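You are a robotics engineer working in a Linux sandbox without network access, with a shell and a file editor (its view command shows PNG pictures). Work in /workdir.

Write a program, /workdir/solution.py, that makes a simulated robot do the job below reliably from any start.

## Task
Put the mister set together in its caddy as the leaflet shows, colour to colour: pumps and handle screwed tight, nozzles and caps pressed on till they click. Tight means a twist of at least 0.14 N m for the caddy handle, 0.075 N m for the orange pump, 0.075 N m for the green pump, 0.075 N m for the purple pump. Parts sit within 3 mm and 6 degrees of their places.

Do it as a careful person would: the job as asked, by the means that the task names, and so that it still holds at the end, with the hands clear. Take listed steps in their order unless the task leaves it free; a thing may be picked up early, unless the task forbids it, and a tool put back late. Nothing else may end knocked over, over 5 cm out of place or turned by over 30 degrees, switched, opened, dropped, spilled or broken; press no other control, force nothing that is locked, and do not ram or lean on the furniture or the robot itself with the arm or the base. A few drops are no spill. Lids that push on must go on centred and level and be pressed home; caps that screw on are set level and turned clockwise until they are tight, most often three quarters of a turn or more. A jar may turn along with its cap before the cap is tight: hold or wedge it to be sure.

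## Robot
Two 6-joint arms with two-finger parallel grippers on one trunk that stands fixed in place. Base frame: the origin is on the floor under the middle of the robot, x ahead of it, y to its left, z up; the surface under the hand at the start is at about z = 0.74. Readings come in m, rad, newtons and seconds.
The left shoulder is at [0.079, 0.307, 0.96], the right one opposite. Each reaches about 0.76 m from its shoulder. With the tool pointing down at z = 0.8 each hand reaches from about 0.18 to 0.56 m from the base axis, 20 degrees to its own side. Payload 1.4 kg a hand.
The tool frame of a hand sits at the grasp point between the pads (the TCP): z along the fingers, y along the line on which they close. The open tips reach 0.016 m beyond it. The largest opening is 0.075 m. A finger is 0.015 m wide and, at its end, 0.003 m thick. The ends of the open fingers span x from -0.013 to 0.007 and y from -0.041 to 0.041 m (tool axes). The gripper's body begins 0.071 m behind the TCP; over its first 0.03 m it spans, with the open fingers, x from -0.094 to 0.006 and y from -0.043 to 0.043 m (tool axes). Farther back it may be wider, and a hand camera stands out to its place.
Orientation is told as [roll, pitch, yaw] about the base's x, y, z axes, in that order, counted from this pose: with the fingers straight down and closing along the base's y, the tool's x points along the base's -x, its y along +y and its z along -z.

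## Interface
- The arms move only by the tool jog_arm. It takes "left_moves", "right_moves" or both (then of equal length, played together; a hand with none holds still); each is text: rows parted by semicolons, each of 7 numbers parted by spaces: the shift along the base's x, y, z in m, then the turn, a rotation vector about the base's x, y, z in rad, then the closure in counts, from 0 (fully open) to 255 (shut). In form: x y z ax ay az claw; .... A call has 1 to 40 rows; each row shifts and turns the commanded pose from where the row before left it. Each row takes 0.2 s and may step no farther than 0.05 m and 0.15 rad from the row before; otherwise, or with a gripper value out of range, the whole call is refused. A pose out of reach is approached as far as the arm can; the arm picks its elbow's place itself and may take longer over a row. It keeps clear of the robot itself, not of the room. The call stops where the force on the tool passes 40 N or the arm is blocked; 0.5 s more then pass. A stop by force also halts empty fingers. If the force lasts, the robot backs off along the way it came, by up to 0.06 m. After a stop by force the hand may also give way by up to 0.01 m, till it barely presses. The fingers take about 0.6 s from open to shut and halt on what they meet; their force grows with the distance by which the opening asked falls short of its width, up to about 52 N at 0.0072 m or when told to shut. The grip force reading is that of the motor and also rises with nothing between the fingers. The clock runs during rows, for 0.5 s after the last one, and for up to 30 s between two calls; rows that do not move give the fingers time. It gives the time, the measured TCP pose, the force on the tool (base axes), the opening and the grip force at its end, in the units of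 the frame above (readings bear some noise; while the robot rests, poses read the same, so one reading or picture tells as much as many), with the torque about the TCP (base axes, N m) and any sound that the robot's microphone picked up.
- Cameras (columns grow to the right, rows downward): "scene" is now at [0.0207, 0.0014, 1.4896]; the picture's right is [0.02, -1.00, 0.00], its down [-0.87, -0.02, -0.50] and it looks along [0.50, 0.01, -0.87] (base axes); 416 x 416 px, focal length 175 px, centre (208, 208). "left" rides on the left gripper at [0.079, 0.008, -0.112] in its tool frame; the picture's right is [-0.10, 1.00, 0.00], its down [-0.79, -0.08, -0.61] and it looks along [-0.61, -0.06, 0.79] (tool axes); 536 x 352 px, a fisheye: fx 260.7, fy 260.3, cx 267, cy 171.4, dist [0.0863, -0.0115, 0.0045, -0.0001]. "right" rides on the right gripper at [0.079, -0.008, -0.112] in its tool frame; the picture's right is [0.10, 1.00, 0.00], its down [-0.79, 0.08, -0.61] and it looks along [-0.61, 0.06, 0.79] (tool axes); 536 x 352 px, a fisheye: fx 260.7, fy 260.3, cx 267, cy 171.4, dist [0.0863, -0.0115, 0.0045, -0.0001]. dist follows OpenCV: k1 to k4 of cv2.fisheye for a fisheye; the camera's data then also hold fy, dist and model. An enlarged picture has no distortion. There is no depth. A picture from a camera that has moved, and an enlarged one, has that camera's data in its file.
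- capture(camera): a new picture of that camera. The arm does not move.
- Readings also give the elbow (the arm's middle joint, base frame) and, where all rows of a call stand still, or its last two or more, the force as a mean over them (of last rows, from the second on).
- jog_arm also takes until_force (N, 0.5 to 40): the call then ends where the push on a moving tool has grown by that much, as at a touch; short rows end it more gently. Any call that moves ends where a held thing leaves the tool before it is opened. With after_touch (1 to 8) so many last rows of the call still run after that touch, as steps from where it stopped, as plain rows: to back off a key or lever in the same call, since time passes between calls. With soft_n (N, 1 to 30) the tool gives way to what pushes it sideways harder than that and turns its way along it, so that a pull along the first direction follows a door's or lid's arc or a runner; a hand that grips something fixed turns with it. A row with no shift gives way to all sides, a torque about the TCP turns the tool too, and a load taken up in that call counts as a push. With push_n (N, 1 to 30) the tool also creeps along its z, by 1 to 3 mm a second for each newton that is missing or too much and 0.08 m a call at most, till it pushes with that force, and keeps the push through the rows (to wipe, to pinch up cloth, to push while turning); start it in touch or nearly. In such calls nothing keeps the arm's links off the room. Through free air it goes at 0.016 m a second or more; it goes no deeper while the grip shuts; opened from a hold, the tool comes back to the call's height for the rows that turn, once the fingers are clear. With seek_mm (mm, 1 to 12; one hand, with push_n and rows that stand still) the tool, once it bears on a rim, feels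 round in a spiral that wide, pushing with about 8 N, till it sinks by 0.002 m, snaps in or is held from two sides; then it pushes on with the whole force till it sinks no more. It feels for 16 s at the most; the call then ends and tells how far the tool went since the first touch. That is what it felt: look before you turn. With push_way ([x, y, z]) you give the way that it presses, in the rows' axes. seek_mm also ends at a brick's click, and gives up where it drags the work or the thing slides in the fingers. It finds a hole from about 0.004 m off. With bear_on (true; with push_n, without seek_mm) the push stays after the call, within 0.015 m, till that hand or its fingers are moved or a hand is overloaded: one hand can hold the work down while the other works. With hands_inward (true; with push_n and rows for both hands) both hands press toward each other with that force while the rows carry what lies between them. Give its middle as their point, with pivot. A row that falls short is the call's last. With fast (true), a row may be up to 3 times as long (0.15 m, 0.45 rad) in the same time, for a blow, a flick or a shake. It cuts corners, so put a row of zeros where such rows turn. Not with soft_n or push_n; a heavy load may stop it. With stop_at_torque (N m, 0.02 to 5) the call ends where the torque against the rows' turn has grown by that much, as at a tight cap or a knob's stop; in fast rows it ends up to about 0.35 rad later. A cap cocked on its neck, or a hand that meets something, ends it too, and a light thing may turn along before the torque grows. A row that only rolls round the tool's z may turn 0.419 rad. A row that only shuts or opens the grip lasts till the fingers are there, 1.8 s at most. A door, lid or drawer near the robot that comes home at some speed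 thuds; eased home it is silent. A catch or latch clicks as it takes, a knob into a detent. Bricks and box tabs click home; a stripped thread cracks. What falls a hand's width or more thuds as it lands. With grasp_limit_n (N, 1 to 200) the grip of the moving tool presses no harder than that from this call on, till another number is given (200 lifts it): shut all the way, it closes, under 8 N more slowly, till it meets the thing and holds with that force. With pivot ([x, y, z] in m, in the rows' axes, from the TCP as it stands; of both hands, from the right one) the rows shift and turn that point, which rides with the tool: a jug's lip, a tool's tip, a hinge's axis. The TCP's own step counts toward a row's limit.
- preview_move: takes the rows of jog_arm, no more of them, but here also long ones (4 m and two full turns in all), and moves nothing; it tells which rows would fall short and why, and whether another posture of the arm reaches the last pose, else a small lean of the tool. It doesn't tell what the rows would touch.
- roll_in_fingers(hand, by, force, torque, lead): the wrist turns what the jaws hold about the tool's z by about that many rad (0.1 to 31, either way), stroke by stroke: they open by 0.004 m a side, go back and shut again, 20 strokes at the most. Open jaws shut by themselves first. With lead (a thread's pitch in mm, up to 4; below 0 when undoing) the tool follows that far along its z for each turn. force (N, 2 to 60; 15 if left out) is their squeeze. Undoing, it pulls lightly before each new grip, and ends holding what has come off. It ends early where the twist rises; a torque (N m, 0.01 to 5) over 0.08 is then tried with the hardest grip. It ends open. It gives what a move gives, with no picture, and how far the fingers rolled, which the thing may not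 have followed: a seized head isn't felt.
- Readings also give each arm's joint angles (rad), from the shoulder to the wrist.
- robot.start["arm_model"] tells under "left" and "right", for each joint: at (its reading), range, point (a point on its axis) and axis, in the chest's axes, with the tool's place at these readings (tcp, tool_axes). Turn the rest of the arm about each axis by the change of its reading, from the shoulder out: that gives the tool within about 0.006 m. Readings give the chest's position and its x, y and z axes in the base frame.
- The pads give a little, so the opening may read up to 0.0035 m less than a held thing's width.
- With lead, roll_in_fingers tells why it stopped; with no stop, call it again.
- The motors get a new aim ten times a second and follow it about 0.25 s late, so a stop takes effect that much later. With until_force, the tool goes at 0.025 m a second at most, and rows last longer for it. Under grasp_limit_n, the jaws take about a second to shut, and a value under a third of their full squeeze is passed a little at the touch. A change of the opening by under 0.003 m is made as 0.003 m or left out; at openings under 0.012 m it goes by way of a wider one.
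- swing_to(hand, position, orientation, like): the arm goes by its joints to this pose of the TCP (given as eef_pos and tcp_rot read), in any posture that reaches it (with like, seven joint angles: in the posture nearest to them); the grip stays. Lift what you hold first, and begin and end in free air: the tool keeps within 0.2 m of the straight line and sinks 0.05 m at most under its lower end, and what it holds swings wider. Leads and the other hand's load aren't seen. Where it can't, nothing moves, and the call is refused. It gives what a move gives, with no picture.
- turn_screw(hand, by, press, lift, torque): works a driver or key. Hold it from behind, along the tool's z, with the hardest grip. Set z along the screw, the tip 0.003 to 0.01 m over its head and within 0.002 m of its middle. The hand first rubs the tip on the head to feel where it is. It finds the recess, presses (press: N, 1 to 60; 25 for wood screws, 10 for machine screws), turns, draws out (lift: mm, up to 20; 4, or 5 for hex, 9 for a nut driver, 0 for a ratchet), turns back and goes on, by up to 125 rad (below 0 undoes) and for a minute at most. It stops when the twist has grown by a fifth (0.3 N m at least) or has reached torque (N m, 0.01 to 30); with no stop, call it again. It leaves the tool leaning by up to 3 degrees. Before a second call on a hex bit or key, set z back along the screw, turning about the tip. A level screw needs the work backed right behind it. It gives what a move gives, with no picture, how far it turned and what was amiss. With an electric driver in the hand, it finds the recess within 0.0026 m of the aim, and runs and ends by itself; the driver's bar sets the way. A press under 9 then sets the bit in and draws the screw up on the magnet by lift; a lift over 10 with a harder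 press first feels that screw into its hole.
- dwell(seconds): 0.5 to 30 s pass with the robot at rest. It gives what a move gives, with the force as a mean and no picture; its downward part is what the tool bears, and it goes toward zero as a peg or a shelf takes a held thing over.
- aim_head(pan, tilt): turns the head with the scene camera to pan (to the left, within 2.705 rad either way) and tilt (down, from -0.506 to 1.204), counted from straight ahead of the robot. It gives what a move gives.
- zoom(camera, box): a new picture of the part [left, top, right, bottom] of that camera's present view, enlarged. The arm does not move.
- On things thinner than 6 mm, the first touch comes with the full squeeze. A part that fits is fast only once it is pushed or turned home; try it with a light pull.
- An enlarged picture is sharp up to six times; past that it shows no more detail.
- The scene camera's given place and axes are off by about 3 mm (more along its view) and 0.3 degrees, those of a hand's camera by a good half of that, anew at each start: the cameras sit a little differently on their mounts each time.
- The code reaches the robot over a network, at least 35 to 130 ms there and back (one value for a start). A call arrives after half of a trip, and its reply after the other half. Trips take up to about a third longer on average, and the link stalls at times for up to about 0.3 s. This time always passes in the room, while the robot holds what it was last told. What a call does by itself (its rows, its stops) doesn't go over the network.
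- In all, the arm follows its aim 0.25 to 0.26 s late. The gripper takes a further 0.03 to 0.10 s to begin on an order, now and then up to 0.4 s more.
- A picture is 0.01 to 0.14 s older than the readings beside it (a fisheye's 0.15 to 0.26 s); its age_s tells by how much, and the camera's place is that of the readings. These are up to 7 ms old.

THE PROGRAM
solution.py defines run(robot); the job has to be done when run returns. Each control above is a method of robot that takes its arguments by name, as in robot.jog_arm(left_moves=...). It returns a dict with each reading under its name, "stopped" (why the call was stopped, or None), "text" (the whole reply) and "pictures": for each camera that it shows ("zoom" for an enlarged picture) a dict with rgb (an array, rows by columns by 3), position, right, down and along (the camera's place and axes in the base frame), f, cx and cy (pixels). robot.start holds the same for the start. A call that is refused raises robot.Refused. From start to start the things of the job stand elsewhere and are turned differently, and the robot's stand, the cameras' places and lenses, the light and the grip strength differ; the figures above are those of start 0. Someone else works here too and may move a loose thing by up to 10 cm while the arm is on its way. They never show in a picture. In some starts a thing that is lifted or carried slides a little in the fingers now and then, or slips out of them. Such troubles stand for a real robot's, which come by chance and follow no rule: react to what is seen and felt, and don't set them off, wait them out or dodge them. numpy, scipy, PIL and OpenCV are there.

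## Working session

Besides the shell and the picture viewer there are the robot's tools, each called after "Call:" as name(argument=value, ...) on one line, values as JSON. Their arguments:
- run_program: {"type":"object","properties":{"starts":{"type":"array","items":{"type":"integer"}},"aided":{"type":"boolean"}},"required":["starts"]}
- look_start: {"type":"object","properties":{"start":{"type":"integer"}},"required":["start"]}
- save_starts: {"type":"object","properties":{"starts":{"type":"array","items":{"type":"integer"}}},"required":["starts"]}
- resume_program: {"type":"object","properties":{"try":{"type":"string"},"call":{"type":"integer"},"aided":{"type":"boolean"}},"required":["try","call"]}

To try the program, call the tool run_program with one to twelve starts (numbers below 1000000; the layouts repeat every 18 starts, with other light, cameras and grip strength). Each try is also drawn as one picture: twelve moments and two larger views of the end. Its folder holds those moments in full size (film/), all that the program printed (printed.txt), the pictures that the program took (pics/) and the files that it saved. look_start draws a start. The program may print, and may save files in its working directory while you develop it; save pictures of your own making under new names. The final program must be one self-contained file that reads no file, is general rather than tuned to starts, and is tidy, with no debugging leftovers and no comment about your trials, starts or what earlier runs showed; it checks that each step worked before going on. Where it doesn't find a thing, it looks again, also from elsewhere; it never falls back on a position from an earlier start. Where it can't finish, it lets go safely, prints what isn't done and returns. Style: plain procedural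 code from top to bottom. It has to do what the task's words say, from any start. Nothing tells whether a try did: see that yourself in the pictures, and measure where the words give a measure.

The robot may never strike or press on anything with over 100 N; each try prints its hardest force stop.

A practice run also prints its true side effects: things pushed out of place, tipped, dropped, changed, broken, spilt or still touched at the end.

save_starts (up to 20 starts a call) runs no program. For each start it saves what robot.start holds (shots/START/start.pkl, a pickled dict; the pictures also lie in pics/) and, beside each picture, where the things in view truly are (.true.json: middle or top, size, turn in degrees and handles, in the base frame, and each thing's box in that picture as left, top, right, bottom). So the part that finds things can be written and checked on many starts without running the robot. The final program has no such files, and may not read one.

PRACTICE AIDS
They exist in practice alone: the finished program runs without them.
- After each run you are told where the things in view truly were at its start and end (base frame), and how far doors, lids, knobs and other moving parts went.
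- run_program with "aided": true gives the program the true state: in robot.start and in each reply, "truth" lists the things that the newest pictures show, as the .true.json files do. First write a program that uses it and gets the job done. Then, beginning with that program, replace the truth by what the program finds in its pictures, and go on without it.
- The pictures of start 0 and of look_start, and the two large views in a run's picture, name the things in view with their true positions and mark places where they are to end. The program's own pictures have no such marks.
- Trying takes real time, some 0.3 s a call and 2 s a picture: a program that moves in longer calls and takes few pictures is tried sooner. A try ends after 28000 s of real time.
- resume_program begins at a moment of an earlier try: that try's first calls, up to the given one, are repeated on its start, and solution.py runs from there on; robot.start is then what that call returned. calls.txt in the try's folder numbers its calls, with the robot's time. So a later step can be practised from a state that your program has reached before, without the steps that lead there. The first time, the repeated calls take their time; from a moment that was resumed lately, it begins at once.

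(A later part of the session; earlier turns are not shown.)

```bash
cd /workdir && sed -n 560,1090p solution.py
```

```text
    return tool_now(camera) @ arms[camera]['mount'] @ nudge(arms[camera]['errors'][18:24])


def project(view, points):
    local = apply(view['to camera'], points)
    return local[..., :2] / np.maximum(local[..., 2:], 1e-3) * view['f'] + view['centre']


def rays(view, pixels):
    pixels = (np.asarray(pixels, float) - view['centre']) / view['f']
    return np.concatenate([pixels, np.ones_like(pixels[..., :1])], -1) @ view['to camera'][:3, :3]


def on_level(view, pixels, height):
    """Where the rays through pixels meet a level plane."""
    ray = rays(view, pixels)
    return view['eye'] + ray * ((height - view['eye'][2]) / np.minimum(ray[..., 2:], -1e-3))


def in_picture(view, pixels, border=3):
    return (pixels > border).all(-1) & (pixels < np.array(view['rgb'].shape[1::-1]) - 1 - border).all(-1)


def with_shades(view):
    """Add a smoothed picture, its logarithmic hue and brightness, whose steps count alike in light and shade, and its white.

    The brightest quarter is taken for the white of the table, unless it is unlike that of the camera's first picture.
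    """
    view['smooth'] = cv2.GaussianBlur(view['rgb'].astype(np.float32), (0, 0), 0.9)
    shades = np.log(view['smooth'] + 12)
    grey = shades.mean(2, keepdims=True)
    view['shades'], view['blurred'] = np.dstack([2.5 * (shades - grey), grey]), {}
    some = view['smooth'][::4, ::4].reshape(-1, 3)
    white = np.log(np.median(some[some.sum(1) >= np.percentile(some.sum(1), 75)], axis=0) + 4)
    first = world['whites'].setdefault(view['camera'], white)
    view['white'] = white if np.ptp(white - first) < 0.05 and np.mean(white - first) > -0.25 else first
    return view


def look(camera, point, radius):
    """An enlarged picture of the ball of this radius round a point."""
    lens = world['lens'][camera]
    local = apply(inverse(camera_now(camera)), point)
    off_axis = angle_between(local, UP)
    if camera == 'scene':
        bend, half = np.tan(min(off_axis, 1.2)), radius / max(local[2], 0.1) * lens['f']
    else:
        bend = off_axis * (1 + sum(k * off_axis ** (2 * i + 2) for i, k in enumerate(lens['dist'])))
        half = np.arctan(radius / length(local)) * lens['f']
    size = np.array(lens['rgb'].shape[1::-1])
    half = np.clip(half, 30, size[1] / 2)
    middle = np.clip(unit(local[:2]) * bend * lens['f'] + [lens['cx'], lens['cy']], half, size - half)
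    box = [int(v) for v in np.r_[middle - half, middle + half]]
    picture = world['robot'].zoom(camera=camera, box=box)['pictures']['zoom']
    pose = camera_now(camera)
    return with_shades({'camera': camera, 'rgb': picture['rgb'], 'f': picture['f'], 'eye': pose[:3, 3],
                        'centre': np.array([picture['cx'], picture['cy']]) - 0.5, 'to camera': inverse(pose)})


def hidden(view, points, solids, margin):
    """Which points lie behind one of the solids or behind the camera's own fingers."""
    ways = unit(view['eye'] - points)
    out = np.zeros(len(points), bool)
    for solid in solids:
        near = ~out & (length(np.cross(middle_of(solid) - points, ways)) < solid['extent'] + margin)
        if near.any():
            out[near] = (distance_to(solid, points[near, None] + ways[near, None] * SIGHT_STEPS[:, None]) < margin).any(1)
    if view['camera'] != 'scene':
        to_tool = inverse(tool_now(view['camera']))
        out |= behind_fingers(apply(to_tool, view['eye']), apply(to_tool, points), arms[view['camera']]['width'])
    return out


def visible_lines(view, pieces, pose, others):
    """The lines that a rigid group of pieces (kind, pose in the group) shows at a pose, in the group's frame."""
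    own = [new_thing(kind, pose @ inner) for kind, inner in pieces]
    spacing = min(6 * length(pose[:3, 3] - view['eye']) / view['f'], own[0]['extent'] / 4)
    points, tangents = [], []
    for kind, inner in pieces:
        local, tangent = outline(kind, apply(inverse(pose @ inner), view['eye']), spacing)
        points.append(apply(inner, local))
        tangents.append(tangent @ inner[:3, :3].T)
    points, tangents = np.vstack(points), np.vstack(tangents)
    placed = apply(pose, points)
    keep = in_picture(view, project(view, placed))
    keep[keep] = ~hidden(view, placed[keep], own, -0.15 * MM)
    keep[keep] = ~hidden(view, placed[keep], others, max(1.0 * MM, spacing / 3))
    return points[keep], tangents[keep]


def pixels_and_normals(view, pose, points, tangents):
    pixels = project(view, apply(pose, points))
    along = unit(project(view, apply(pose, points + 1e-4 * tangents)) - pixels)
    return pixels, np.c_[along[:, 1], -along[:, 0]]


def sample(image, pixels):
    pixels = pixels.astype(np.float32)
    return cv2.remap(image, pixels[..., 0], pixels[..., 1], cv2.INTER_LINEAR, borderMode=cv2.BORDER_REPLICATE)


def find_edges(view, pixels, normals, reach):
    """For each pixel, how far along its normal the clearest edge lies, and whether there is one."""
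    offsets = np.arange(-reach - 1.5, reach + 1.6, 0.5)
    colours = sample(view['smooth'], pixels[:, None] + offsets[:, None] * normals[:, None])
    steps = (colours[:, 4:] - colours[:, :-4]) / (colours.mean(1, keepdims=True) + 12)
    grey = steps.mean(2, keepdims=True)
    change = np.hypot(2.5 * length(steps - grey), grey[..., 0])
    before, middle, after, offsets = change[:, :-2], change[:, 1:-1], change[:, 2:], offsets[3:-3]
    peaks = middle * (middle >= before) * (middle >= after)
    pick = np.arange(len(pixels)), np.argmax(peaks * np.exp(-0.5 * (offsets / reach) ** 2), 1)
    bend = np.minimum(before[pick] - 2 * middle[pick] + after[pick], -1e-9)
    return offsets[pick[1]] + 0.25 * np.clip((before[pick] - after[pick]) / bend, -1, 1), peaks[pick] > 0.05


def best_slide(view, pixels, normals, reach):
    """The shift in the picture, within reach, that lays lines on the most edges."""
    step = max(1, round(reach / 12))
    if step not in view['blurred']:
        view['blurred'][step] = cv2.GaussianBlur(view['shades'], (0, 0), step)
    shades = view['blurred'][step]
    slides = np.array([s for s in itertools.product(np.arange(-reach, reach + step, step), repeat=2) if np.hypot(*s) <= reach])
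    thin = max(1, len(pixels) // 80)
    spots, across = pixels[::thin] + slides[:, None], normals[::thin] * 1.5 * step
    change = length(sample(shades, spots + across) - sample(shades, spots - across))
    score = np.tanh(change / 0.3).mean(1) * (1 - 0.15 * (length(slides) / reach) ** 2)
    return slides[np.argmax(score)]


def fit(view, pieces, pose, frame, spread, reach, others=(), blur=0.25 * MM):
    """Fit a group of pieces to a picture's edges, starting within reach of a pose.

    The group may shift along and turn about the axes of frame, by about spread. It may also seem larger or smaller
    than it is, by about blur. Gives the pose, the share of its lines that lie on edges, and the covariance of the six
    changes.
    """
    spread = np.asarray(spread, float)
    to_frame = inverse(frame) @ pose
    points, tangents = visible_lines(view, pieces, pose, others)
    if len(points) < 15:
        return pose, 0.0, np.diag(spread ** 2)
    scale = view['f'] / length(pose[:3, 3] - view['eye'])
    slide = best_slide(view, *pixels_and_normals(view, pose, points, tangents), max(3.0, reach * scale))
    change = np.zeros(7)
    for search in (None, 12, 9, 7, 5, 4, 3, 2.5, 2.5):
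        now = frame @ nudge(change[:6] * spread) @ to_frame
        if search in (12, 7, 3):
            points, tangents = visible_lines(view, pieces, now, others)
            if len(points) < 15:
                return pose, 0.0, np.diag(spread ** 2)
        pixels, normals = pixels_and_normals(view, now, points, tangents)
        swell = ((pixels - pixels.mean(0)) * normals).sum(1)
        swell *= blur * scale * (pieces[0][0] in SHAPES) / (np.sqrt(np.mean(swell ** 2)) + 1)
        pixels = pixels + change[6] * swell[:, None] * normals
        found, good = (normals @ slide, np.ones(len(points), bool)) if search is None else find_edges(view, pixels, normals, search)
        edges = pixels + found[:, None] * normals
        for _ in range(3):
            trials = [frame @ nudge((change[:6] + 1e-3 * e) * spread) @ to_frame for e in np.vstack([np.zeros(6), np.eye(6)])]
            gaps = np.array([((project(view, apply(trial, points)) - edges) * normals).sum(1) + change[6] * swell for trial in trials])
            slope = np.c_[(gaps[1:] - gaps[0]).T / 1e-3, swell * (abs(change[6]) < 2.5)]
            weight = good / (1 + (gaps[0] / (0.35 * (search or 100))) ** 2) * min(1.0, 60 / len(points))
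            information = slope.T @ (slope * weight[:, None]) + np.eye(7)
            change = change - np.linalg.solve(information, slope.T @ (weight * gaps[0]) + change * ([1] * 6 + [abs(change[6]) < 2.5]))
            change[6] = np.clip(change[6], -2.5, 2.5)
    on_edge = good & (np.abs(gaps[0]) < 1.5)
    washed_out = (length(points[:, :2]) < PALE.get(pieces[0][0], 0)) & (sample(view['smooth'], pixels[None])[0].mean(1) > 240)
    share = float(on_edge.sum() / np.where(washed_out & ~on_edge, 0.15, 1).sum())
    return frame @ nudge(change[:6] * spread) @ to_frame, share, inverse(information)[:6, :6] * np.outer(spread, spread)


def fit_widely(view, pieces, pose, frame, spread, reach, others=(), starts=14):
    """Fit from starts that are scattered about a pose, till one fit is plainly right."""
    best = fit(view, pieces, pose, frame, spread, reach, others)
    for six in np.random.default_rng(0).uniform(-1.2, 1.2, (starts - 1, 6)) * spread:
        if best[1] > 0.87:
            break
        other = fit(view, pieces, frame @ nudge(six) @ inverse(frame) @ pose, frame, spread, reach, others)
        best = other if other[1] > best[1] + 0.06 else best
    return best


# ---------------------------------------------------------------- calibration on the caddy

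# Usual size and spread of an arm's errors, in mm and mrad.
USUAL_ERRORS, ERROR_SPREAD = np.array([
    [(0, 14), (7, 9), (4, 9), (0, 45), (0, 30), (0, 45)],                      # offset of each joint
    [(0, 0.01), (0.55, 0.2), (0.5, 0.25), (6.5, 2.5), (15, 3), (0, 0.01)],     # sag for each N m
    [(2.55, 0.2), (0.3, 0.2), (0.1, 0.2), (0.2, 0.2), (0.5, 0.3), (0.8, 0.2)],  # play
    [(0, 1.5), (0, 1.5), (0, 1.6), (0, 2.5), (0, 2.5), (0, 2.5)],              # the camera's mount
    [(0, 14), (0, 4), (0, 2), (0, 5), (-20, 6), (0, 16)],                      # displacement
]).reshape(-1, 2).T / 1000
TRUEST_POSTURE = np.array([0, 0.3, 1.55, 1.29, np.pi / 2, 0])  # here the tool is within a few mm of where it is read
VIEW_SCATTER = np.diag(np.r_[np.full(3, 0.25 * MM), np.full(3, 0.0012)] ** 2)


def start_up(robot):
    start = robot.start
    for store in (world, arms, things):
        store.clear()
    world.update({'robot': robot, 'lens': dict(start['pictures']), 'scene fix': np.eye(4), 'table': 0.74, 'whites': {},
                  'fallen': set(), 'searched': {name: [] for name in PARTS},
                  'facing': turn(UP * heading(start['pictures']['scene']['along']))})
    for hand in HANDS:
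        arms[hand] = build_arm(start, hand)
        arms[hand].update(errors=USUAL_ERRORS.copy(), slack=np.zeros(6), band=FRICTION_BAND.copy(), bias=np.zeros(6),
                          claw=0, load=None, goal=np.eye(4), barred=[],
                          mount=inverse(read_pose(start, hand)) @ camera_pose(start['pictures'][hand]))
    take_reading(start)
    for arm in arms.values():
        arm['aim'], arm['command'] = arm['q'].copy(), chain(arm, arm['q'])[0]


def standing_at(place, height):
    return shift([place[0], place[1], height]) @ turn(UP * place[2])


def set_caddy(pose):
    """Put the caddy, and all that has been set into it, at a pose."""
    motion = pose @ inverse(things['caddy']['pose'])
    for name, thing in things.items():
        if name == 'caddy' or thing['state'] in ('started', 'set'):
            thing['pose'] = motion @ thing['pose']


def note_sighting(hand, view, pose, covariance):
    """Keep the caddy's pose as a hand's camera saw it; the covariance is about the middle of its top."""
    arm = arms[hand]
    world['sightings'].append(dict(hand=hand, q=arm['q'], slack=arm['slack'], seen=view['to camera'] @ pose @ shift(UP * CADDY_TOP),
                                   weight=np.linalg.cholesky(inverse(covariance + VIEW_SCATTER)).T))


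def calibrate():
    """Find both arms' errors, the table's height and the caddy's place that best explain all sightings."""
    caddy, count = things['caddy']['pose'], len(USUAL_ERRORS)
    groups = []
    for k, hand in enumerate(HANDS):
        own = [s for s in world['sightings'] if s['hand'] == hand]
        if own:
            groups.append((k, arms[hand], {key: np.array([s[key] for s in own]) for key in own[0]}))

    def unpack(x):
        place = np.r_[caddy[:2, 3], heading(caddy[:, 0])] + x[-3:] * [0.02, 0.02, 0.2]
        return USUAL_ERRORS + x[:-4].reshape(2, count) * ERROR_SPREAD, standing_at(place, 0.74 + x[-4] * 3 * MM)

    def misfit(x):
        errors, pose = unpack(x)
        out = [x]
        for k, arm, seen in groups:
            out.append((tool_at(HANDS[k], TRUEST_POSTURE, 0.0, errors[k]) - chain(arm, TRUEST_POSTURE)[0])[:3, 3] / (2.5 * MM))
            tools = tool_at(HANDS[k], seen['q'], seen['slack'], errors[k])
            gap = six_of(inverse(pose @ shift(UP * CADDY_TOP)) @ tools @ arm['mount'] @ nudge(errors[k, 18:24]) @ seen['seen'])
            gap = np.einsum('nij,nj->ni', seen['weight'], gap)
            out.append((gap / (1 + (length(gap)[:, None] / 6) ** 2) ** 0.25).ravel())
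        return np.concatenate(out)

    guess = np.ravel([(arms[hand]['errors'] - USUAL_ERRORS) / ERROR_SPREAD for hand in HANDS])
    errors, pose = unpack(least_squares(misfit, np.r_[guess, (caddy[2, 3] - 0.74) / (3 * MM), 0, 0, 0], max_nfev=15, ftol=1e-4).x)
    for hand, own in zip(HANDS, errors):
        arms[hand]['errors'] = own
    world['table'] = pose[2, 3]
    set_caddy(pose)


def fit_caddy(view, reach):
    pose = things['caddy']['pose']
    return fit_widely(view, [('caddy', np.eye(4))], pose, pose @ shift(UP * CADDY_TOP), [0.02] * 3 + [0.06] * 3, reach,
                      others_than('caddy'), 30)


# ---------------------------------------------------------------- keeping clear of things

# The robot's plate, its arms' bases and its camera pole, as rounded boxes: low corner, high corner, rounding.
ROBOT_BODY = [((-0.2, -0.43, 0.79), (0.16, 0.43, 0.851), 0.01), ((0, 0, 0), (0, 0, 1.5), 0.04),
              ((0.06, 0.3, 0.8), (0.074, 0.3, 0.96), 0.056), ((0.06, -0.3, 0.8), (0.074, -0.3, 0.96), 0.056)]


def hand_balls(width):
    """The gripper and its camera as balls (x, y, z, radius) in the tool's frame."""
    balls = []
    for height in np.array([-14.5, -10, -5, 1, 8, 16, 25, 35, 46, 57]) * MM:
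        back, front, thick = (np.interp(height, FINGER[:, 0], FINGER[:, i]) for i in (1, 2, 3))
        for x in np.linspace(back + thick / 2, front - thick / 2, int((front - back) / max(thick, 5 * MM)) + 2):
            balls += [(x, side * (width + thick) / 2, -height, thick / 2) for side in (-1, 1)]
    balls += [(x, y, -0.079, 0.015) for x in np.linspace(-0.082, -0.006, 5) for y in np.linspace(-0.032, 0.032, 4)]
    balls += [(-0.045, 0, -height, 0.032) for height in (0.11, 0.135, 0.16, 0.185)]
    balls += [(x, 0.1 * x * side, -0.124, 0.007) for x in np.linspace(0, 0.065, 6) for side in (-1, 1)]
    balls += [(0.085, side * 0.008, -0.122, 0.017) for side in (-1, 1)]
    balls = np.array(balls)
    balls[:, 3] += 0.03 * (FINGER_TIP - balls[:, 2])
    return balls


def load_balls(kind, hold):
    """A held part as small balls in the tool's frame."""
    profile = SHAPES[kind]['profile']
    marks = np.vstack([np.linspace(a, b, int(length(b - a) / 0.008) + 2) for a, b in zip(profile, profile[1:])])
    points = np.vstack([ring(UP * z, r, 1.0)[0][::1 if r > 0.005 else 3] for z, r in marks])
    return np.c_[apply(hold, points), np.zeros(len(points))]


def clearance(hand, q, balls, skip=(), floor=0.0, reach_out=0.06):
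    """For each set of motor angles, the least gap from the arm and the balls to the things and to a floor at the table.

    Gaps wider than reach_out do not matter.
    """
    arm = arms[hand]
    q = np.atleast_2d(q)
    tools, (_, joints, axes) = tool_at(hand, q), chain(arm, q)
    outward = unit(joints[:, 4] - joints[:, 5] - ((joints[:, 4] - joints[:, 5]) * axes[:, 5]).sum(1)[:, None] * axes[:, 5])
    links = [joints[:, 4] + 0.028 * outward] + [joints[:, 3] + s * (joints[:, 2] - joints[:, 3]) for s in (0, 0.2, 0.4)]
    centres = np.concatenate([balls[:, :3] @ tools[:, :3, :3].transpose(0, 2, 1) + tools[:, None, :3, 3], np.stack(links, 1)], 1)
    radii = np.broadcast_to(np.r_[balls[:, 3], np.full(len(links), 0.042)], centres.shape[:2])
    gaps = np.minimum(centres[..., 2] - radii - world['table'] - floor, reach_out)
    for low, high, radius in ROBOT_BODY:
        near = centres[..., 0] - radii < high[0] + radius + 0.02
        outside = length(np.maximum(np.maximum(low - centres[near], centres[near] - high), 0)) - radius - radii[near]
        gaps[near] = np.minimum(gaps[near], 3 * outside)
    span = (length(centres - tools[:, None, :3, 3]) + radii).max(1)
    for name, thing in things.items():
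        if name not in skip and name != arm['load']:
            reach = thing['extent'] + reach_out
            near = np.zeros(gaps.shape, bool)
            some = length(tools[:, :3, 3] - middle_of(thing)) < span + reach
            near[some] = length(centres[some] - middle_of(thing)) - radii[some] < reach
            gaps[near] = np.minimum(gaps[near], distance_to(thing, centres[near]) - radii[near])
    return gaps.min(1)


def balls_now(hand):
    arm = arms[hand]
    balls = hand_balls(arm['width'])
    return np.vstack([balls, load_balls(things[arm['load']]['kind'], arm['hold'])]) if arm['load'] else balls


def raised(hand, q):
    """Motor angles above some others, with how much higher they are: straight up, or with the shoulder drawn back."""
    limits, heights = arms[hand]['range'], np.array([0.05, 0.1])
    straight, room = motor_angles(hand, np.array([shift(UP * height) @ tool_at(hand, q) for height in heights]))
    options = [(height, above) for height, above, spare in zip(heights, straight, room) if spare > 0.03 and np.abs(above - q).max() < 0.7]
    low, high = np.minimum(limits[:, 0] + 0.05, q), np.maximum(limits[:, 1] - 0.05, q)
    return options + [(0.4 * angle, np.clip(q + angle * np.array([0, -1, 0, 1, 0, 0]), low, high))
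                      for angle in (0, 0.08, 0.18, 0.3, 0.45, 0.65)]


def travel(hand, goal, margin=0.025, pace=1.0, anyway=False):
    """Go to motor angles by the lowest of some arched ways that stays high and keeps a margin from everything."""
    start, balls = arms[hand]['q'], balls_now(hand)
    arms[hand]['goal'] = tool_at(hand, goal)
    ends = clearance(hand, [start, goal], balls)
    cruise = world['table'] + (0.095 if 'handle' in things else 0.16)
    best = (-np.inf, -np.inf, None)
    for first, last in sorted(itertools.product(raised(hand, start), raised(hand, goal)), key=lambda pair: pair[0][0] + pair[1][0]):
        corners = [start, first[1], last[1], goal]
        path = np.vstack([np.linspace(a, b, int(np.abs(b - a).max() / 0.05) + 2) for a, b in zip(corners, corners[1:])])
        tools = tool_at(hand, path)
        gone, to_go = (length(tools[:, :3, 3] - tools[end, :3, 3]) for end in (0, -1))
        lowest = (tools[:, 2, :3] @ balls[:, :3].T).min(1) + tools[:, 2, 3]
        height = (lowest - np.minimum(cruise, np.minimum(lowest[0] + 0.4 * gone, lowest[-1] + 0.4 * to_go))).min()
        spare = (clearance(hand, path, balls) - np.minimum(margin, np.minimum(ends[0] + 0.15 * gone, ends[1] + 0.15 * to_go))).min()
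        best = max(best, (min(spare, -0.002), min(height, -0.008), corners[1:]), key=lambda way: way[:2])
        if best[:2] == (-0.002, -0.008):
            break
    if best[0] < -0.6 * margin and not anyway:
        raise Trouble('no clear way for the %s arm' % hand)
    return follow(hand, best[2], pace)


def park(hand):
    """Fold an arm out to its side, clear of the other arm and of the scene camera's view."""
    aside = heading(world['facing'][:, 0]) * (1 if hand == 'left' else -1)
    parked = np.array([-1.4 - max(aside, 0), 0.0, 1.6, 1.42, np.pi / 2, 0.0])
    if np.abs(parked - arms[hand]['q']).max() > 0.1:
        travel(hand, parked, 0.04, anyway=True)


def take_turn(hand):
    park(HANDS[1 - HANDS.index(hand)])


def viewpoint(hand, point, yaw, tilt, distance, lean=0.0):
    """The tool pose whose camera sees a point at a distance, just clear of the fingertips."""
    pose = turn(level(yaw) * lean) @ tool_pose([0, 0, 0], yaw, tilt)
    camera = pose @ arms[hand]['mount']
    return shift(point - apply(camera, unit(np.array([0, -0.33, 1])) * distance)) @ pose


def azimuth_from(hand, point):
    return heading(point - arms[hand]['point'][0])


def viewpoints(hand, point, distances, margin):
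    """Motor angles from which a hand's camera sees a point, and where the camera then is."""
    poses = np.array([viewpoint(hand, point, azimuth_from(hand, point) + yaw, tilt, distance, lean) for yaw, tilt, distance, lean in
                      itertools.product(np.linspace(-1.5, 1.5, 7), (-0.25, 0, 0.25, 0.5), distances, (-0.4, 0, 0.4))])
    options, room = motor_angles(hand, poses)
    usable = (room > 0.1) & (clearance(hand, options, hand_balls(FULL_OPENING)) > margin)
    return options[usable], (poses[usable] @ arms[hand]['mount'])[:, :3, 3]


def look_from(hand, q, point, radius):
    take_turn(hand)
    open_to(hand, FULL_OPENING)
    travel(hand, q, 0.04)
    rest(hand)
    return look(hand, point, radius)


def sight_caddy(hand, count):
    """Look at the caddy from postures that differ as much as they can, and calibrate on what is seen."""
    top = apply(things['caddy']['pose'], UP * CADDY_TOP)
    options, eyes = viewpoints(hand, top, (0.24, 0.3), 0.045)
    taken, reach, good = [np.zeros(6)], 0.035, 0
    while good < count and len(taken) <= min(len(options), good + 4):
        novelty = length((options[:, None] - np.array(taken)) * [1, 1, 1, 1, 1.5, 0.5]).min(1)
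        taken.append(options[np.argmax(novelty * unit(eyes - top)[:, 2] ** (100 * reach))])
        view = look_from(hand, taken[-1], top, 0.11 + reach)
        pose, share, covariance = fit_caddy(view, reach)
        if share > 0.7:
            note_sighting(hand, view, pose, covariance)
            calibrate()
            good, reach = good + 1, max(reach * 0.6, 0.008)
    if good < min(count - 2, len(options)):
        raise Trouble('the %s camera does not find the caddy' % hand)


# ---------------------------------------------------------------- finding things in a picture

AREA = np.array([[0.17, -0.52], [0.88, 0.52]])  # ahead and to the left, as the head faces at the start
TILE = 76
# For each colour, against the table's white: the range of hue, the least chroma and the most brightness.
TINTS = {'orange': (0.35, 0.95, 0.25, 1), 'green': (2.15, 2.95, 0.16, 1), 'purple': (-1.4, -0.65, 0.16, 1),
         'wood': (0.95, 1.5, 0.2, 1), 'yellow': (0.95, 1.7, 0.2, 1), 'brown': (0.1, 0.95, 0.1, -0.5), 'steel': (-4, 4, 0, -0.3)}
# The parts in the order in which they are put in, with their kinds and colours.
PARTS = {'funnel': ('funnel', 'steel'),
         **{'%s %s' % (colour, kind): (kind, colour) for kind in ('bottle', 'pump', 'nozzle', 'cap') for colour in COLOURS},
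         'handle': ('handle', 'brown')}
STEPS = ('funnel', 'bottle', 'pump', 'nozzle', 'cap', 'handle')


def overview():
    """One sharp picture of the work area, pieced together from enlarged pictures of the scene camera."""
    lens, pose = world['lens']['scene'], camera_now('scene')
    whole = {'to camera': inverse(pose), 'f': lens['f'], 'centre': np.array([lens['cx'], lens['cy']])}
    corners = list(itertools.product(*AREA.T, (world['table'], world['table'] + 0.06)))
    corners = project(whole, apply(world['facing'], corners))
    size = np.array(lens['rgb'].shape[1::-1])
    counts = np.minimum(np.ceil(np.ptp(corners, axis=0) / TILE), size // TILE).astype(int)
    first = np.clip((corners.min(0) + corners.max(0) - counts * TILE) / 2, 0, size - counts * TILE).astype(int)
    tiles = [[world['robot'].zoom(camera='scene', box=[int(v) for v in (left, top, left + TILE, top + TILE)])['pictures']['zoom']
              for left in first[0] + TILE * np.arange(counts[0])] for top in first[1] + TILE * np.arange(counts[1])]
    corner = tiles[0][0]
    return with_shades({'camera': 'scene', 'rgb': np.vstack([np.hstack([tile['rgb'] for tile in row]) for row in tiles]),
                        'f': corner['f'], 'centre': np.array([corner['cx'], corner['cy']]) - 0.5,
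                        'eye': pose[:3, 3], 'to camera': inverse(pose)})


def tint(view, colour):
    """Which pixels have a colour."""
    if 'tints' not in view:
        shades = np.log(view['smooth'] + 4) - view['white']
        warm, yellow = shades[..., 0] - shades[..., 1], shades[..., 1] - shades[..., 2]
        hue, chroma, bright = np.arctan2(yellow, warm), np.hypot(warm, yellow), shades.mean(2)
        view['tints'] = {name: ((hue > low) & (hue < high) & (chroma > least) & (bright < most)).astype(np.float32)
                         for name, (low, high, least, most) in TINTS.items()}
        view['tints']['steel'] *= chroma < 0.25
        even = cv2.morphologyEx(bright, cv2.MORPH_GRADIENT, np.ones((5, 5), np.uint8)) < 0.25
        view['tints']['white'] = ((chroma < 0.1) & (bright > -0.75) & even).astype(np.uint8)
        view['tints']['orange'] += view['tints']['yellow'] * (view['smooth'][..., 0] > 245)  # glare turns orange yellow
    return view['tints'][colour]


def in_area(points):
    local = apply(inverse(world['facing']), points)[..., :2]
    return ((local > AREA[0]) & (local < AREA[1])).all(-1)


def table_grid(spacing):
    ahead, left = np.meshgrid(*(np.arange(low, high, spacing) for low, high in AREA.T))
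    return apply(world['facing'], np.c_[ahead.ravel(), left.ravel(), np.full(ahead.size, world['table'])])


def outside(outline_points, points):
    """How far points lie outside an outline, seen from above; below zero inside it."""
    return np.array([-cv2.pointPolygonTest(outline_points, (float(x), float(y)), True) for x, y, _ in points])


def find_table(view):
    """The outline of the table's top: the largest white stretch in a picture."""
    mask = cv2.morphologyEx(tint(view, 'white'), cv2.MORPH_OPEN, np.ones((9, 9), np.uint8))
    border = max(cv2.findContours(mask, cv2.RETR_EXTERNAL, cv2.CHAIN_APPROX_NONE)[0], key=cv2.contourArea)[::5, 0]
    points = on_level(view, border, world['table'])
    return cv2.convexHull(points[~behind_arms(view, points), :2].astype(np.float32))


def colour_marks(kind):
    """Points on a block with the colour that they have (weight 1) or lack (weight -1)."""
    if kind == 'caddy':
        marks = [(colour, ring([*place, RING_TOP], 22 * MM, 0.012)[0], 1) for colour, place in SOCKETS.items()]
        return marks + [('wood', np.vstack([ring([*FUNNEL_HOLE, CADDY_TOP], r, 1)[0] for r in (0.014, 0.028)]), 1)]
    if kind == 'rack':
        along = np.linspace(-0.105, 0.105, 8)
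        return [('wood', np.array([(x, y, z) for y in along for x, z in ((-0.034, 0.008), (-0.016, 0.07), (0.016, 0.07))]), 1),
                ('wood', np.array([(x, y, z) for y in along for x, z in ((-0.052, 0), (0.036, 0.07))]), -1)]
    pictures = [(0, y, z) for y in (-0.112, -0.136, -0.16) for z in (0.022, 0.05, 0.078)] + [(0, y, 0.032) for y in (-0.02, 0, 0.02)]
    paper = [(0, y, z) for y in (-0.19, -0.08, -0.05, 0.06) for z in (0.02, 0.05, 0.08)]
    return [('wood', np.array(pictures), 1), ('wood', np.array(paper), -1)]


def find_block(view, kind, spots, yaws):
    """The pose near one of the spots and yaws at which a block best shows in a picture, and how well it shows."""
    others = [thing for thing in others_than(kind) if thing['state'] == 'loose']
    for thing in others:
        spots = spots[distance_to(thing, spots + UP * 0.005) > 0.03]
    lean = turn([0, LEAFLET_LEAN if kind == 'leaflet' else 0, 0])
    scores = np.zeros((len(yaws), len(spots)))
    for colour, points, weight in colour_marks(kind):
        blurred = cv2.GaussianBlur(tint(view, colour), (0, 0), 2.5)
        for k, yaw in enumerate(yaws):
            scores[k] += weight * sample(blurred, project(view, spots[:, None] + apply(turn(UP * yaw) @ lean, points))).mean(1)
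    best = (0.0, None)
    for _ in range(8):
        k, j = np.unravel_index(np.argmax(scores), scores.shape)
        scores[np.ix_(np.cos(yaws - yaws[k]) > 0.99, length(spots - spots[j]) < 0.02)] = -1
        frame = shift(spots[j]) @ turn(UP * yaws[k])
        solids = others_than(kind) if kind != 'caddy' else others + carried_by_caddy(frame)
        pose, share, _ = fit(view, [(kind, np.eye(4))], frame @ lean, frame, [0.01, 0.01, 0, 0, 0, 0.1], 0.01, solids)
        if share > best[0]:
            best = (share, pose)
    return best
```

```bash
cd /workdir && sed -n 1090,1560p solution.py
```

```text
def carried_by_caddy(pose):
    """The parts that have been set, as they would stand with the caddy at a pose."""
    return [dict(thing, pose=pose @ inverse(things['caddy']['pose']) @ thing['pose'])
            for thing in things.values() if thing['state'] != 'loose']


def at_rest(kind, point, yaw, tilt):
    """The pose of a part that rests on a level top, with the middle of its coloured stretch over a point of that top."""
    z, r = SHAPES[kind]['profile'].T
    pose = turn(UP * yaw) @ turn([0, tilt, 0])
    over = apply(pose, UP * SHAPES[kind]['coloured'].mean()) * [1, 1, 0]
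    return shift(point - over + UP * (r * np.sin(tilt) - z * np.cos(tilt)).max()) @ pose


def colour_share(view, name, pose):
    """How well a picture shows a part's colour where it would be at a pose, and not beside it."""
    kind, colour = PARTS[name]
    axis, radius = coloured_axis(kind, pose, 7), SHAPES[kind]['radius']
    coloured = 0.0
    for part in (0.6, 0.9):
        inner = (axis[1:-1, None] + ring(0, part * radius, 1)[0] @ pose[:3, :3].T).reshape(-1, 3)
        inner = inner[in_picture(view, project(view, inner)) & ~hidden(view, inner, others_than(name), MM)]
        if len(inner) >= 10:
            tinted = sample(tint(view, colour), project(view, inner)[None]).mean()
            coloured = max(coloured, min(1.0, tinted / 0.6) * min(1.0, 0.7 + len(inner) / 150))
    sight = unit(view['eye'] - axis[3])
    across = unit(np.cross(pose[:3, 2], sight))
    along = np.cross(sight, across)
    half = np.ptp(SHAPES[kind]['coloured']) / 2 * abs(along @ pose[:3, 2]) + radius * abs(sight @ pose[:3, 2])
    sides = axis + np.array([[across], [-across]]) * (radius + 4 * MM)
    ends = np.linspace(axis[3] - across * radius, axis[3] + across * radius, 9)[1:-1] + np.array([[along], [-along]]) * (half + 5 * MM)
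    spills = sample(tint(view, colour), project(view, np.vstack([sides, ends]))).mean(1) * (colour in COLOURS)
    return coloured * (1 - 0.5 * spills[:2].mean()) * (1 - 0.22 * spills[2:].max())


def fit_resting(view, name, pose, reach, doubt, known=False):
    """Fit a resting part to a picture, within reach of a pose that is off by about doubt.

    Gives how well its lines and its colour show, and its pose. Clear lines alone will do for a part known to be there.
    """
    kind = PARTS[name][0]
    frame = shift(coloured_axis(kind, pose)[0]) @ turn(UP * heading(pose[:, 2]))
    spread = [doubt, doubt] + ([1.3 * MM, 0, 0.03, 30 * doubt] if is_lying(pose) else [1 * MM, 0.003, 0.003, 0])
    pose, share, _ = fit(view, [(kind, np.eye(4))], pose, frame, spread, reach, others_than(name))
    return share * max(colour_share(view, name, pose), 0.9 * known * share ** 2), pose


def forget(name):
    """Take a part off the map that is not where it was, and may have fallen."""
    del things[name]
    world['fallen'].add(name)
    world['searched'][name].clear()


def footholds(view, points, fallen):
    """Where parts rest that would be at these points on the table: there, or on the rack's plate.

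    Parts that have fallen may also be on top of the caddy or the rack.
    """
    on_table = np.c_[points[:, :2], np.full(len(points), world['table'])]
    slopes = (view['eye'] - points) / (view['eye'] - points)[:, 2:]
    feet = on_table
    for kind, height in (('rack', RACK_PLATE), ('caddy', CADDY_TOP), ('rack', RACK_TOP))[:3 if fallen else 1]:
        if kind in things:
            higher = on_table + slopes * height
            on_it = distance_to(things[kind], higher - UP * 3 * MM) < 0
            feet = np.vstack([higher[on_it], feet]) if height == RACK_TOP else np.where(on_it[:, None], higher, feet)
    return feet


def blobs(view, name, height, beyond):
    """The footholds of the clearest unexplained patches of a part's colour and size, taken to be at a height over them.

    They may lie so far beyond the outline of the table.
    """
    kind, colour = PARTS[name]
    middle = on_level(view, np.array(view['rgb'].shape[1::-1]) / 2, world['table'] + height)
    size = SHAPES[kind]['radius'] * view['f'] / np.clip(apply(view['to camera'], middle)[2], 0.1, 1.5)
    mask = cv2.resize(tint(view, colour), None, fx=0.5, fy=0.5, interpolation=cv2.INTER_AREA)
    strength = cv2.GaussianBlur(mask, (0, 0), 0.3 * size) - cv2.GaussianBlur(mask, (0, 0), 0.8 * size)
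    window = np.ones((int(size / 2) * 2 + 1,) * 2, np.uint8)
    rows, columns = np.nonzero((strength >= cv2.dilate(strength, window)) & (strength > 0.12))
    pixels, fallen = 2 * np.c_[columns, rows][np.argsort(-strength[rows, columns])] + 0.5, name in world['fallen']
    feet = footholds(view, on_level(view, pixels, world['table'] + height), fallen)
    feet = feet[in_area(feet) & (outside(world['top'], feet) < beyond)]
    alike = [other for other in others_than(name) if colour not in COLOURS or other['colour'] in (colour, None)]
    return feet[~hidden(view, feet + UP * height, alike, 0.0)][:5 + 3 * fallen]


def guesses(view, name):
    """Poses from which to fit a part: as it usually rests and, once it has gone missing, as it may have fallen."""
    kind = PARTS[name][0]
    poses = []
    if kind == 'funnel' and 'rack' in things:
        poses = [things['rack']['pose'] @ shift([0, y, FUNNEL_IN_RACK]) for y in RACK_HOLES]
    for tilt in SHAPES[kind]['tilts'][:None if name in world['fallen'] else 1 - bool(poses)]:
        height = coloured_axis(kind, at_rest(kind, np.zeros(3), 0, tilt))[0, 2]
        for foot in blobs(view, name, height, 0.01 if view['camera'] == 'scene' else 0.2):
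            poses += [at_rest(kind, foot, yaw, tilt) for yaw in (np.arange(0, 6.28, 0.35) if np.sin(tilt) > 0.5 else [0])]
    return poses


def find_part(view, name, hint):
    """The pose in which a part best fits a picture without standing in something else; a hint is a likely one."""
    kind, poses = PARTS[name][0], ([] if hint is None else [hint]) + guesses(view, name)
    reach, best = 0.8 * SHAPES[kind]['radius'], (0.0, None)
    for _ in range(2):
        for pose in poses:
            score, pose = fit_resting(view, name, pose, reach, reach)
            axis = coloured_axis(kind, pose, 3)
            if distance_to(things['caddy'], axis[1] - UP * CADDY_TOP) < 0:
                score *= 0.8  # the caddy's rings have the parts' colours
            if hint is not None and pose[:3, 2] @ hint[:3, 2] < -0.5:
                score -= 0.1
            if score > best[0] and all(distance_to(other, axis).min() > 4 * MM for other in others_than(name)):
                best = (score, pose)
        if best[0] < 0.35 or not is_lying(best[1]):
            break
        poses = [about(coloured_axis(kind, best[1])[0], turn(UP * yaw)) @ best[1] @ shift(UP * along * reach)
                 for yaw in (-0.1, 0, 0.1, np.pi) for along in (-0.7, 0, 0.7)]
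    return best


def out_of_sight(view, thing, others):
    """Whether other things hide most of a part's coloured stretch."""
    return hidden(dict(view, camera='scene'), coloured_axis(thing['kind'], thing['pose'], 5), others, 2 * MM).mean() > 0.7


def refit_resting(view, name):
    """Fit a part on the map to a picture, or find it nearby; forget it if it does not show though it should.

    Tells whether the part is in the picture's sight.
    """
    thing = things[name]
    if out_of_sight(view, thing, others_than(name)):
        return False
    score, pose = fit_resting(view, name, thing['pose'], 6 * MM, 2.5 * MM, True)
    if score < 0.7 or length(coloured_axis(thing['kind'], pose - thing['pose'])[0]) > 5 * MM:
        score, pose = max((score - 0.05, pose), find_part(view, name, pose), key=lambda found: found[0])
    if score < 0.45:
        forget(name)
        raise Trouble('the %s is not where it was' % name)
    thing['pose'] = pose
    return True


def find_parts(view, names, hints=None):
    """Add those of the named parts that a picture shows, the clearest first; hints are likely poses for some of them."""
    tried = {}
    for needed in (0.82, 0.7, 0.6) if view['camera'] != 'scene' else (0.82, 0.72):
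        for name in sorted(names, key=lambda name: -SHAPES[PARTS[name][0]]['radius']):
            if name not in things:
                if name not in tried or tried[name][0] != len(things):
                    tried[name] = (len(things), *find_part(view, name, (hints or {}).get(name)))
                _, score, pose = tried[name]
                if score > needed:
                    things[name] = dict(new_thing(PARTS[name][0], pose, PARTS[name][1]), score=score)


def find_clutter(view):
    """Take patches of colour that nothing known explains for low boxes."""
    mask = cv2.morphologyEx(sum(tint(view, colour) for colour in COLOURS), cv2.MORPH_OPEN, np.ones((5, 5), np.uint8))
    count, labels, stats, _ = cv2.connectedComponentsWithStats((mask[::3, ::3] > 0).astype(np.uint8))
    for label in range(1, count):
        if 30 < stats[label, cv2.CC_STAT_AREA] < 1000:
            points = on_level(view, 3 * np.argwhere(labels == label)[:, ::-1], world['table'] + 0.012)
            points = points[~hidden(view, points, things.values(), 3 * MM)]
            if len(points) > 30:
                middle, size, angle = cv2.minAreaRect(points[:, :2].astype(np.float32))
                boxes = np.array([[(0, 0, 0.01), (size[0] / 2, size[1] / 2, 0.01)]])
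                things['clutter %d' % label] = new_thing('clutter', standing_at([*middle, np.radians(angle)], world['table']), None, boxes)


def find_blocks(view):
    """Find the caddy, the rack and the leaflet, unless they still are where they were."""
    facing = heading(world['facing'][:, 0])
    spots = table_grid(0.008)
    spots = spots[in_picture(view, project(view, spots))]
    wooden = sample(cv2.GaussianBlur(tint(view, 'wood'), (0, 0), 12), project(view, spots + UP * 0.02)[None])[0] > 0.15
    for kind, where, yaws, needed in (('caddy', spots[wooden], np.arange(0, 6.28, 0.14), 0.65),
                                      ('rack', spots[wooden], facing + np.arange(-1.57, 1.57, 0.07), 0.5),
                                      ('leaflet', spots, facing + np.arange(-0.7, 0.7, 0.07), 0.45)):
        share = 0.0
        if kind in things:
            pose = things[kind]['pose']
            pose, share, _ = fit(view, [(kind, np.eye(4))], pose, shift(pose[:3, 3]), [0.01, 0.01, 0, 0, 0, 0.1], 0.01, others_than(kind))
        if share < needed + 0.1 and len(where):
            share, pose = max((share, pose if share else None), find_block(view, kind, where, yaws), key=lambda found: found[0])
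        if share > needed and kind == 'caddy' and kind in things:
            set_caddy(pose)
        elif share > needed:
            things[kind] = new_thing(kind, pose)
    if 'caddy' not in things:
        raise Trouble('the caddy is not to be seen')


def drop_the_gone(view):
    """Forget loose parts that a picture should show but does not, and follow those that have shifted."""
    for name in [name for name in PARTS if name in things and things[name]['state'] == 'loose']:
        thing = things[name]
        axis = coloured_axis(thing['kind'], thing['pose'], 5)
        if in_picture(view, project(view, axis)).all() and not hidden(view, axis, others_than(name), 3 * MM).any():
            score, pose = fit_resting(view, name, thing['pose'], 8 * MM, 8 * MM)
            if score < 0.55 and not thing.get('out of sight'):
                forget(name)
            elif score > 0.8 and length(pose[:3, 3] - thing['pose'][:3, 3]) > 8 * MM:
                thing['pose'] = pose


# ---------------------------------------------------------------- surveying the table

def missing():
    return [name for name in PARTS if name not in things]


def field():
    """The outline of the stretch on which the things of the job stand, and which therefore is table."""
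    feet = [middle_of(thing)[None, :2] for name, thing in things.items() if name in PARTS and thing['state'] != 'held']
    feet += [apply(things[kind]['pose'], CORNERS * BLOCKS[kind][0, 1])[:, :2] for kind in ('caddy', 'rack') if kind in things]
    world['feet'] = cv2.convexHull(np.vstack([world.get('feet', feet[0]), *feet]).astype(np.float32))[:, 0]
    return world['feet']


def look_onto(points, weights, radius, axis=UP):
    """A picture from the hand's camera that can best see some points, as nearly along an axis as may be."""
    middle = np.average(points, 0, weights)
    best = (0.0, None, None)
    for hand in HANDS:
        for q, eye in zip(*viewpoints(hand, middle, (0.22, 0.3, 0.38), 0.03)):
            clear = ~hidden({'camera': 'scene', 'eye': eye}, points, [t for t in things.values() if t['boxes'] is not None
                                                                      or distance_to(t, middle) > 0.005], 2 * MM)
            score = (weights @ clear) * (1 + abs(unit(eye - middle) @ axis)) / np.sqrt(length(eye - middle)) / (1 + 0.05 * q[5] ** 2)
            if score > best[0]:
                best = (score, hand, q)
    return look_from(best[1], best[2], middle, radius) if best[0] else None


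def behind_arms(view, points):
    """Which points the robot's arms hide from the scene camera."""
    joints = [np.vstack([arm['point'][0], chain(arm, arm['q'])[1]]) for arm in arms.values()]
    links = np.vstack([np.linspace(own[:-1], own[1:], 8).reshape(-1, 3) for own in joints])
    return (length(np.cross(links - view['eye'], unit(points - view['eye'])[:, None])) < 0.06).any(1)


def unexplained(view, colour):
    """Points on the table at which a picture shows a colour that no known thing accounts for."""
    pixels = 4 * np.argwhere(cv2.erode(tint(view, colour), np.ones((3, 3), np.uint8))[::4, ::4] > 0)[:, ::-1]
    points = on_level(view, pixels, world['table'] + 0.012)
    points = points[in_area(points)]
    return points[~hidden(view, points, [t for t in things.values() if t['colour'] == colour or t['kind'] in ('caddy', 'leaflet')], 4 * MM)]


def hiding_places(view, name):
    """Points at which a part that a picture does not show may be, and how likely each is."""
    kind, colour = PARTS[name]
    height = coloured_axis(kind, at_rest(kind, np.zeros(3), 0, SHAPES[kind]['tilts'][0]))[0, 2]
    points = table_grid(0.012) + UP * height
    covered = hidden(view, points, others_than('leaflet'), -1 * MM) & (outside(world['top'], points) < 0)
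    points = points[covered | behind_arms(view, points) | ~in_picture(view, project(view, points))]
    points = points[np.min([distance_to(thing, points) for thing in things.values()], axis=0) > 3 * MM]
    traces, patches = unexplained(view, colour), blobs(view, name, height, 0.2) + UP * height
    traces = traces[outside(field(), traces) < 0.03]
    traces = traces[::len(traces) // 200 + 1]
    weights = np.r_[np.ones(len(points)), np.full(len(traces), min(5.0, 60 / (len(traces) + 1))), np.full(len(patches), 25.0)]
    points = np.vstack([points, traces, patches])
    return points, weights * np.exp(-np.maximum(outside(field(), points), 0) / 0.08)


def in_full_view(view, name):
    points = load_balls(things[name]['kind'], things[name]['pose'])[:, :3]
    return in_picture(view, project(view, points), 20).all() and not hidden(view, points, [], MM).any()


def hunt(name, points, weights, count):
    """Look for a part with the hands' cameras, at the likeliest points first, and less so where it has been sought before."""
    for spot in world['searched'][name]:
        weights = weights * np.where(length(points - spot) < 0.07, 0.25, 1)
    for _ in range(count):
        if name in things or not len(points):
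            return
        near = length(points[:, None] - points[weights > 0.2 * weights.max()]) < 0.07
        near = near[:, np.argmax(weights @ near)]
        world['searched'][name].append(np.average(points[near], 0, weights[near]))
        view = look_onto(points[near], weights[near], 0.13)
        if view:
            sought = missing()
            find_parts(view, sought)
            for found in [found for found in sought if found in things]:
                things[found].update({'out of sight': True, 'seen closely': True})
                if things[found]['score'] < 0.75 or not in_full_view(view, found):
                    look_closely(found)
            weights = weights * np.where(in_picture(view, project(view, points), 20) & ~hidden(view, points, things.values(), MM), 0.02, 1)
        weights[near] *= 0.4


def close_view(name, radius, axis=UP):
    """A picture of a part from close by, if either camera can get one."""
    middle = coloured_axis(things[name]['kind'], things[name]['pose'])[0]
    return look_onto(np.vstack([middle, ring(middle, 0.02, 1)[0]]), np.r_[6.0, np.ones(12)], radius, axis)


def look_closely(name):
    """See from close by how a part rests, or else take it off the map. Tells whether it is there."""
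    view, thing = close_view(name, 0.09), things.pop(name)
    if view:
        find_parts(view, missing(), {name: thing['pose']})
    if name in things:
        things[name].update({'out of sight': thing.get('out of sight'), 'seen closely': True})
    return name in things


def shows_mouth(view, kind, pose, end):
    """Whether a picture shows a dark opening in a part's end at a height along its axis."""
    inner, outer = (sample(view['shades'], project(view, apply(pose, ring(UP * end, MOUTHS[kind] + off, 1)[0]))[None])[0, :, 3]
                    for off in (-1.1 * MM, 1.1 * MM))
    return np.median(outer - inner) > 0.15


def find_mouth(name):
    """Tell which way a nozzle or cap points, by looks from above and along its axis."""
    thing = things[name]
    kind, height = thing['kind'], SHAPES[thing['kind']]['height']
    turns = [(0, 0)] + [(yaw, np.pi / 2) for yaw in np.linspace(0, np.pi, 12, endpoint=False)]
    scores, axis = np.zeros(len(turns)), UP
    for count in range(4):
        view = close_view(name, thing['extent'] + 12 * MM, 10 * axis)
        if not view:
            break
        foot = middle_of(thing) - UP * (SHAPES[kind]['radius'] if is_lying(thing['pose']) else height / 2)
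        fits = [fit_resting(view, name, at_rest(kind, foot, yaw, tilt), 8 * MM, 5 * MM) for yaw, tilt in turns]
        scores += [score for score, _ in fits]
        score, pose = fits[np.argmax(scores)]
        axis, facing = pose[:3, 2], unit(view['eye'] - foot) @ pose[:3, 2]
        if score < 0.5:
            break
        thing['pose'] = pose
        if abs(facing) > (0.5 if is_lying(pose) and count else 0.9 - 0.08 * count):
            if shows_mouth(view, kind, pose, height * (facing > 0)) == (facing > 0):
                thing['pose'] = pose @ about(thing['middle'], turn([0, np.pi, 0]))
            thing.update({'way up': thing['pose'][:3, 2], 'seen closely': True})
            return
    forget(name)
    raise Trouble('the %s does not show which way it points' % name)


def survey(names, count):
    """Bring the map of the table up to date, and look from elsewhere for those of the named parts that do not show."""
    for hand in HANDS:
        park(hand)
    view = overview()
    for name in [name for name in things if name.startswith('clutter')]:
        del things[name]
    world['top'] = find_table(view)
    find_blocks(view)
    drop_the_gone(view)
    find_parts(view, missing())
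    for name, places in [(name, hiding_places(view, name)) for name in names if name not in things]:
        hunt(name, *places, count)
    find_clutter(view)


def scene_caddy(near):
    """The caddy's pose as the scene camera sees it near a pose."""
    pose, share, _ = fit(look('scene', near[:3, 3], 0.15), [('caddy', np.eye(4))], near, near, [0.02, 0.02, 0, 0, 0, 0.1], 0.02,
                         others_than('caddy'))
    if share < 0.6:
        raise Trouble('the caddy has moved')
    return pose


def get_ready():
    """Map the table, calibrate both arms on the caddy, and bring the scene camera into line with them."""
    world.update({'sightings': [], 'scene fix': np.eye(4), 'table': 0.74})
    world.pop('feet', None)
    things.clear()
    for arm in arms.values():
        arm['errors'] = USUAL_ERRORS.copy()
    survey([], 0)
    seen = scene_caddy(things['caddy']['pose'])
    for hand in HANDS:
        sight_caddy(hand, 8)
    park(HANDS[-1])
    if length(six_of(inverse(seen) @ scene_caddy(seen)) * [1, 1, 1, 0, 0, 0.1]) > 1.5 * MM:
        raise Trouble('the caddy has moved')
    world['scene fix'] = things['caddy']['pose'] @ inverse(seen)
    for thing in others_than('caddy'):
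        thing['pose'] = world['scene fix'] @ thing['pose']
    survey(PARTS, 3)


# ---------------------------------------------------------------- choosing grasps

# For each kind: the height at which the pads take it, its width there and the squeeze (N).
GRIPS = {'bottle': (47 * MM, 36 * MM, 30), 'funnel': (37 * MM, 36 * MM, 20), 'pump': (66 * MM, 27 * MM, 30),
         'nozzle': (11 * MM, 14.4 * MM, 30), 'cap': (19 * MM, 27 * MM, 30), 'handle': (133 * MM, 27.6 * MM, 50)}
# Other heights, widths and rolls of the hand for a part that is hard to get at, to be put down in a better place.
SPARE_GRIPS = {'pump': [(10 * MM, 3 * MM, 0), (24 * MM, 3 * MM, 0)], 'handle': [(65 * MM, 8 * MM, 0)], 'bottle': [(20 * MM, 36 * MM, 0)],
               'funnel': [(33 * MM, 36 * MM, 0), (5 * MM, 8 * MM, 0)],
               **{kind: [(None, GRIPS[kind][1], roll) for roll in (-0.27, -0.14, 0.14, 0.27)] for kind in ('nozzle', 'cap')}}
# Ways to grasp: how much wider than the part the jaws open, how far out it sits in them, and what that way costs.
GRASPS = ((20 * MM, 10 * MM, 0), (10 * MM, 10 * MM, 2), (10 * MM, 13 * MM, 4))
PADS = np.array([-4, 0, 10]) * MM
STAND_OFF = 50 * MM
# By how much (rad) a part may have swung in the fingers: if it was taken standing and has met nothing since, and else.
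FIRM_SWING, LOOSE_SWING = 0.006, 0.025
SWINGS = (0, -0.07, 0.07, -0.14, 0.14, -0.25, 0.25, -0.45, 0.45, -0.8, 0.8, -1.2, 1.2)
TIPPING_COST, REGRASP_COST, AWKWARD, HOPELESS = 6, 10, 30, 300


def hold_for(kind, lean, out=PADS[2], height=None, roll=0.0):
    """A part's pose in the tool's frame, with its axis crossing the pads and the fingers leaning against it."""
    if height is None:
        upside_down = abs(lean) > 1.7 and kind in ('cap', 'nozzle')
        height = SHAPES[kind]['height'] - GRIPS[kind][0] if upside_down else GRIPS[kind][0]
    return shift([PADS[0], 0, out]) @ turn(UP * roll) @ inverse(tool_pose(UP * height, 0, lean))


def holds_for(kind, step, out=PADS[2], height=None, span=None, roll=0.0):
    """The holds, by their leans in steps of degrees, in which the hand meets a part with its pads alone."""
    balls = hand_balls((span or GRIPS[kind][1]) + 5 * MM + abs(roll) * 10 * MM)
    holds = {lean: hold_for(kind, np.radians(lean), out, height, roll) for lean in np.arange(-180, 180, step)}
    return {lean: hold for lean, hold in holds.items() if (distance_to(new_thing(kind, hold), balls[:, :3]) > balls[:, 3]).all()}


def squared(hold):
    """The same hold on a round part, with the part's y axis turned as near to the tool's as it goes."""
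    return hold @ turn(UP * np.arctan2(-hold[1, 0], hold[1, 1]))


def spins_of(pose, count):
    """Equal poses of a round part, evenly turned about its axis. If it lies, the first has its y axis level."""
    first = heading(pose[2, :2]) if is_lying(pose) else 0.0
    return np.array([pose @ turn(UP * (first + 2 * np.pi * k / count)) for k in range(count)])


def in_field(hand, points):
    """Which points in the tool's frame lie in the field of the hand's camera."""
    seen = apply(inverse(arms[hand]['mount']), points)
    return np.abs(np.arctan2(seen[..., 1], seen[..., 2])) < 0.6


def sight_angle(hand, hold):
    """How far from end on, in degrees, the hand's camera sees a held part."""
    angle = np.degrees(angle_between(arms[hand]['mount'][:3, 3] - hold[:3, 3], hold[:3, 2]))
    return min(angle, 180 - angle)


def shows_in(hand, kind, hold, width):
    """Whether the hand's camera sees enough of a part in a hold to measure it."""
    if SHAPES[kind]['height'] > 50 * MM and sight_angle(hand, hold) < 15:
        return False
    points = apply(hold, np.vstack([ring(UP * z, SHAPES[kind]['radius'], 1)[0] for z in np.linspace(*SHAPES[kind]['coloured'], 3)]))
    return np.mean(in_field(hand, points) & ~behind_fingers(arms[hand]['mount'][:3, 3], points, width)) > 0.3


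def strain_of(hand, tools, width, skip, rise=None, watched=(0, 0, 30 * MM)):
    """How awkward it is to come to each of these tool poses; infinite where it cannot be done.

    The tool comes along its fingers, or straight down from a rise. On the way its camera should see the watched point.
    """
    cost, balls = np.full(len(tools), np.inf), hand_balls(width)
    index = np.flatnonzero((tools[:, 2, 2] < -0.3) & (link_angles(arms[hand], tools)[1] > -0.1))
    index = index[(tools[index, 2, :3] @ balls[:, :3].T - balls[:, 3]).min(1) + tools[index, 2, 3] > world['table'] + 0.5 * MM]
    if len(index):
        ways = np.array([tools[index]] * 3)
        ways[..., :3, 3] += np.array([0, 0.4, 1])[:, None, None] * (-STAND_OFF * tools[index, :3, 2] if rise is None else UP * rise)
        q, room = motor_angles(hand, ways)
        usable = room.min(0) > 0.03
        index, q, room, (near, far) = index[usable], q[:, usable], room.min(0)[usable], ways[1:, usable]
    if len(index):
```

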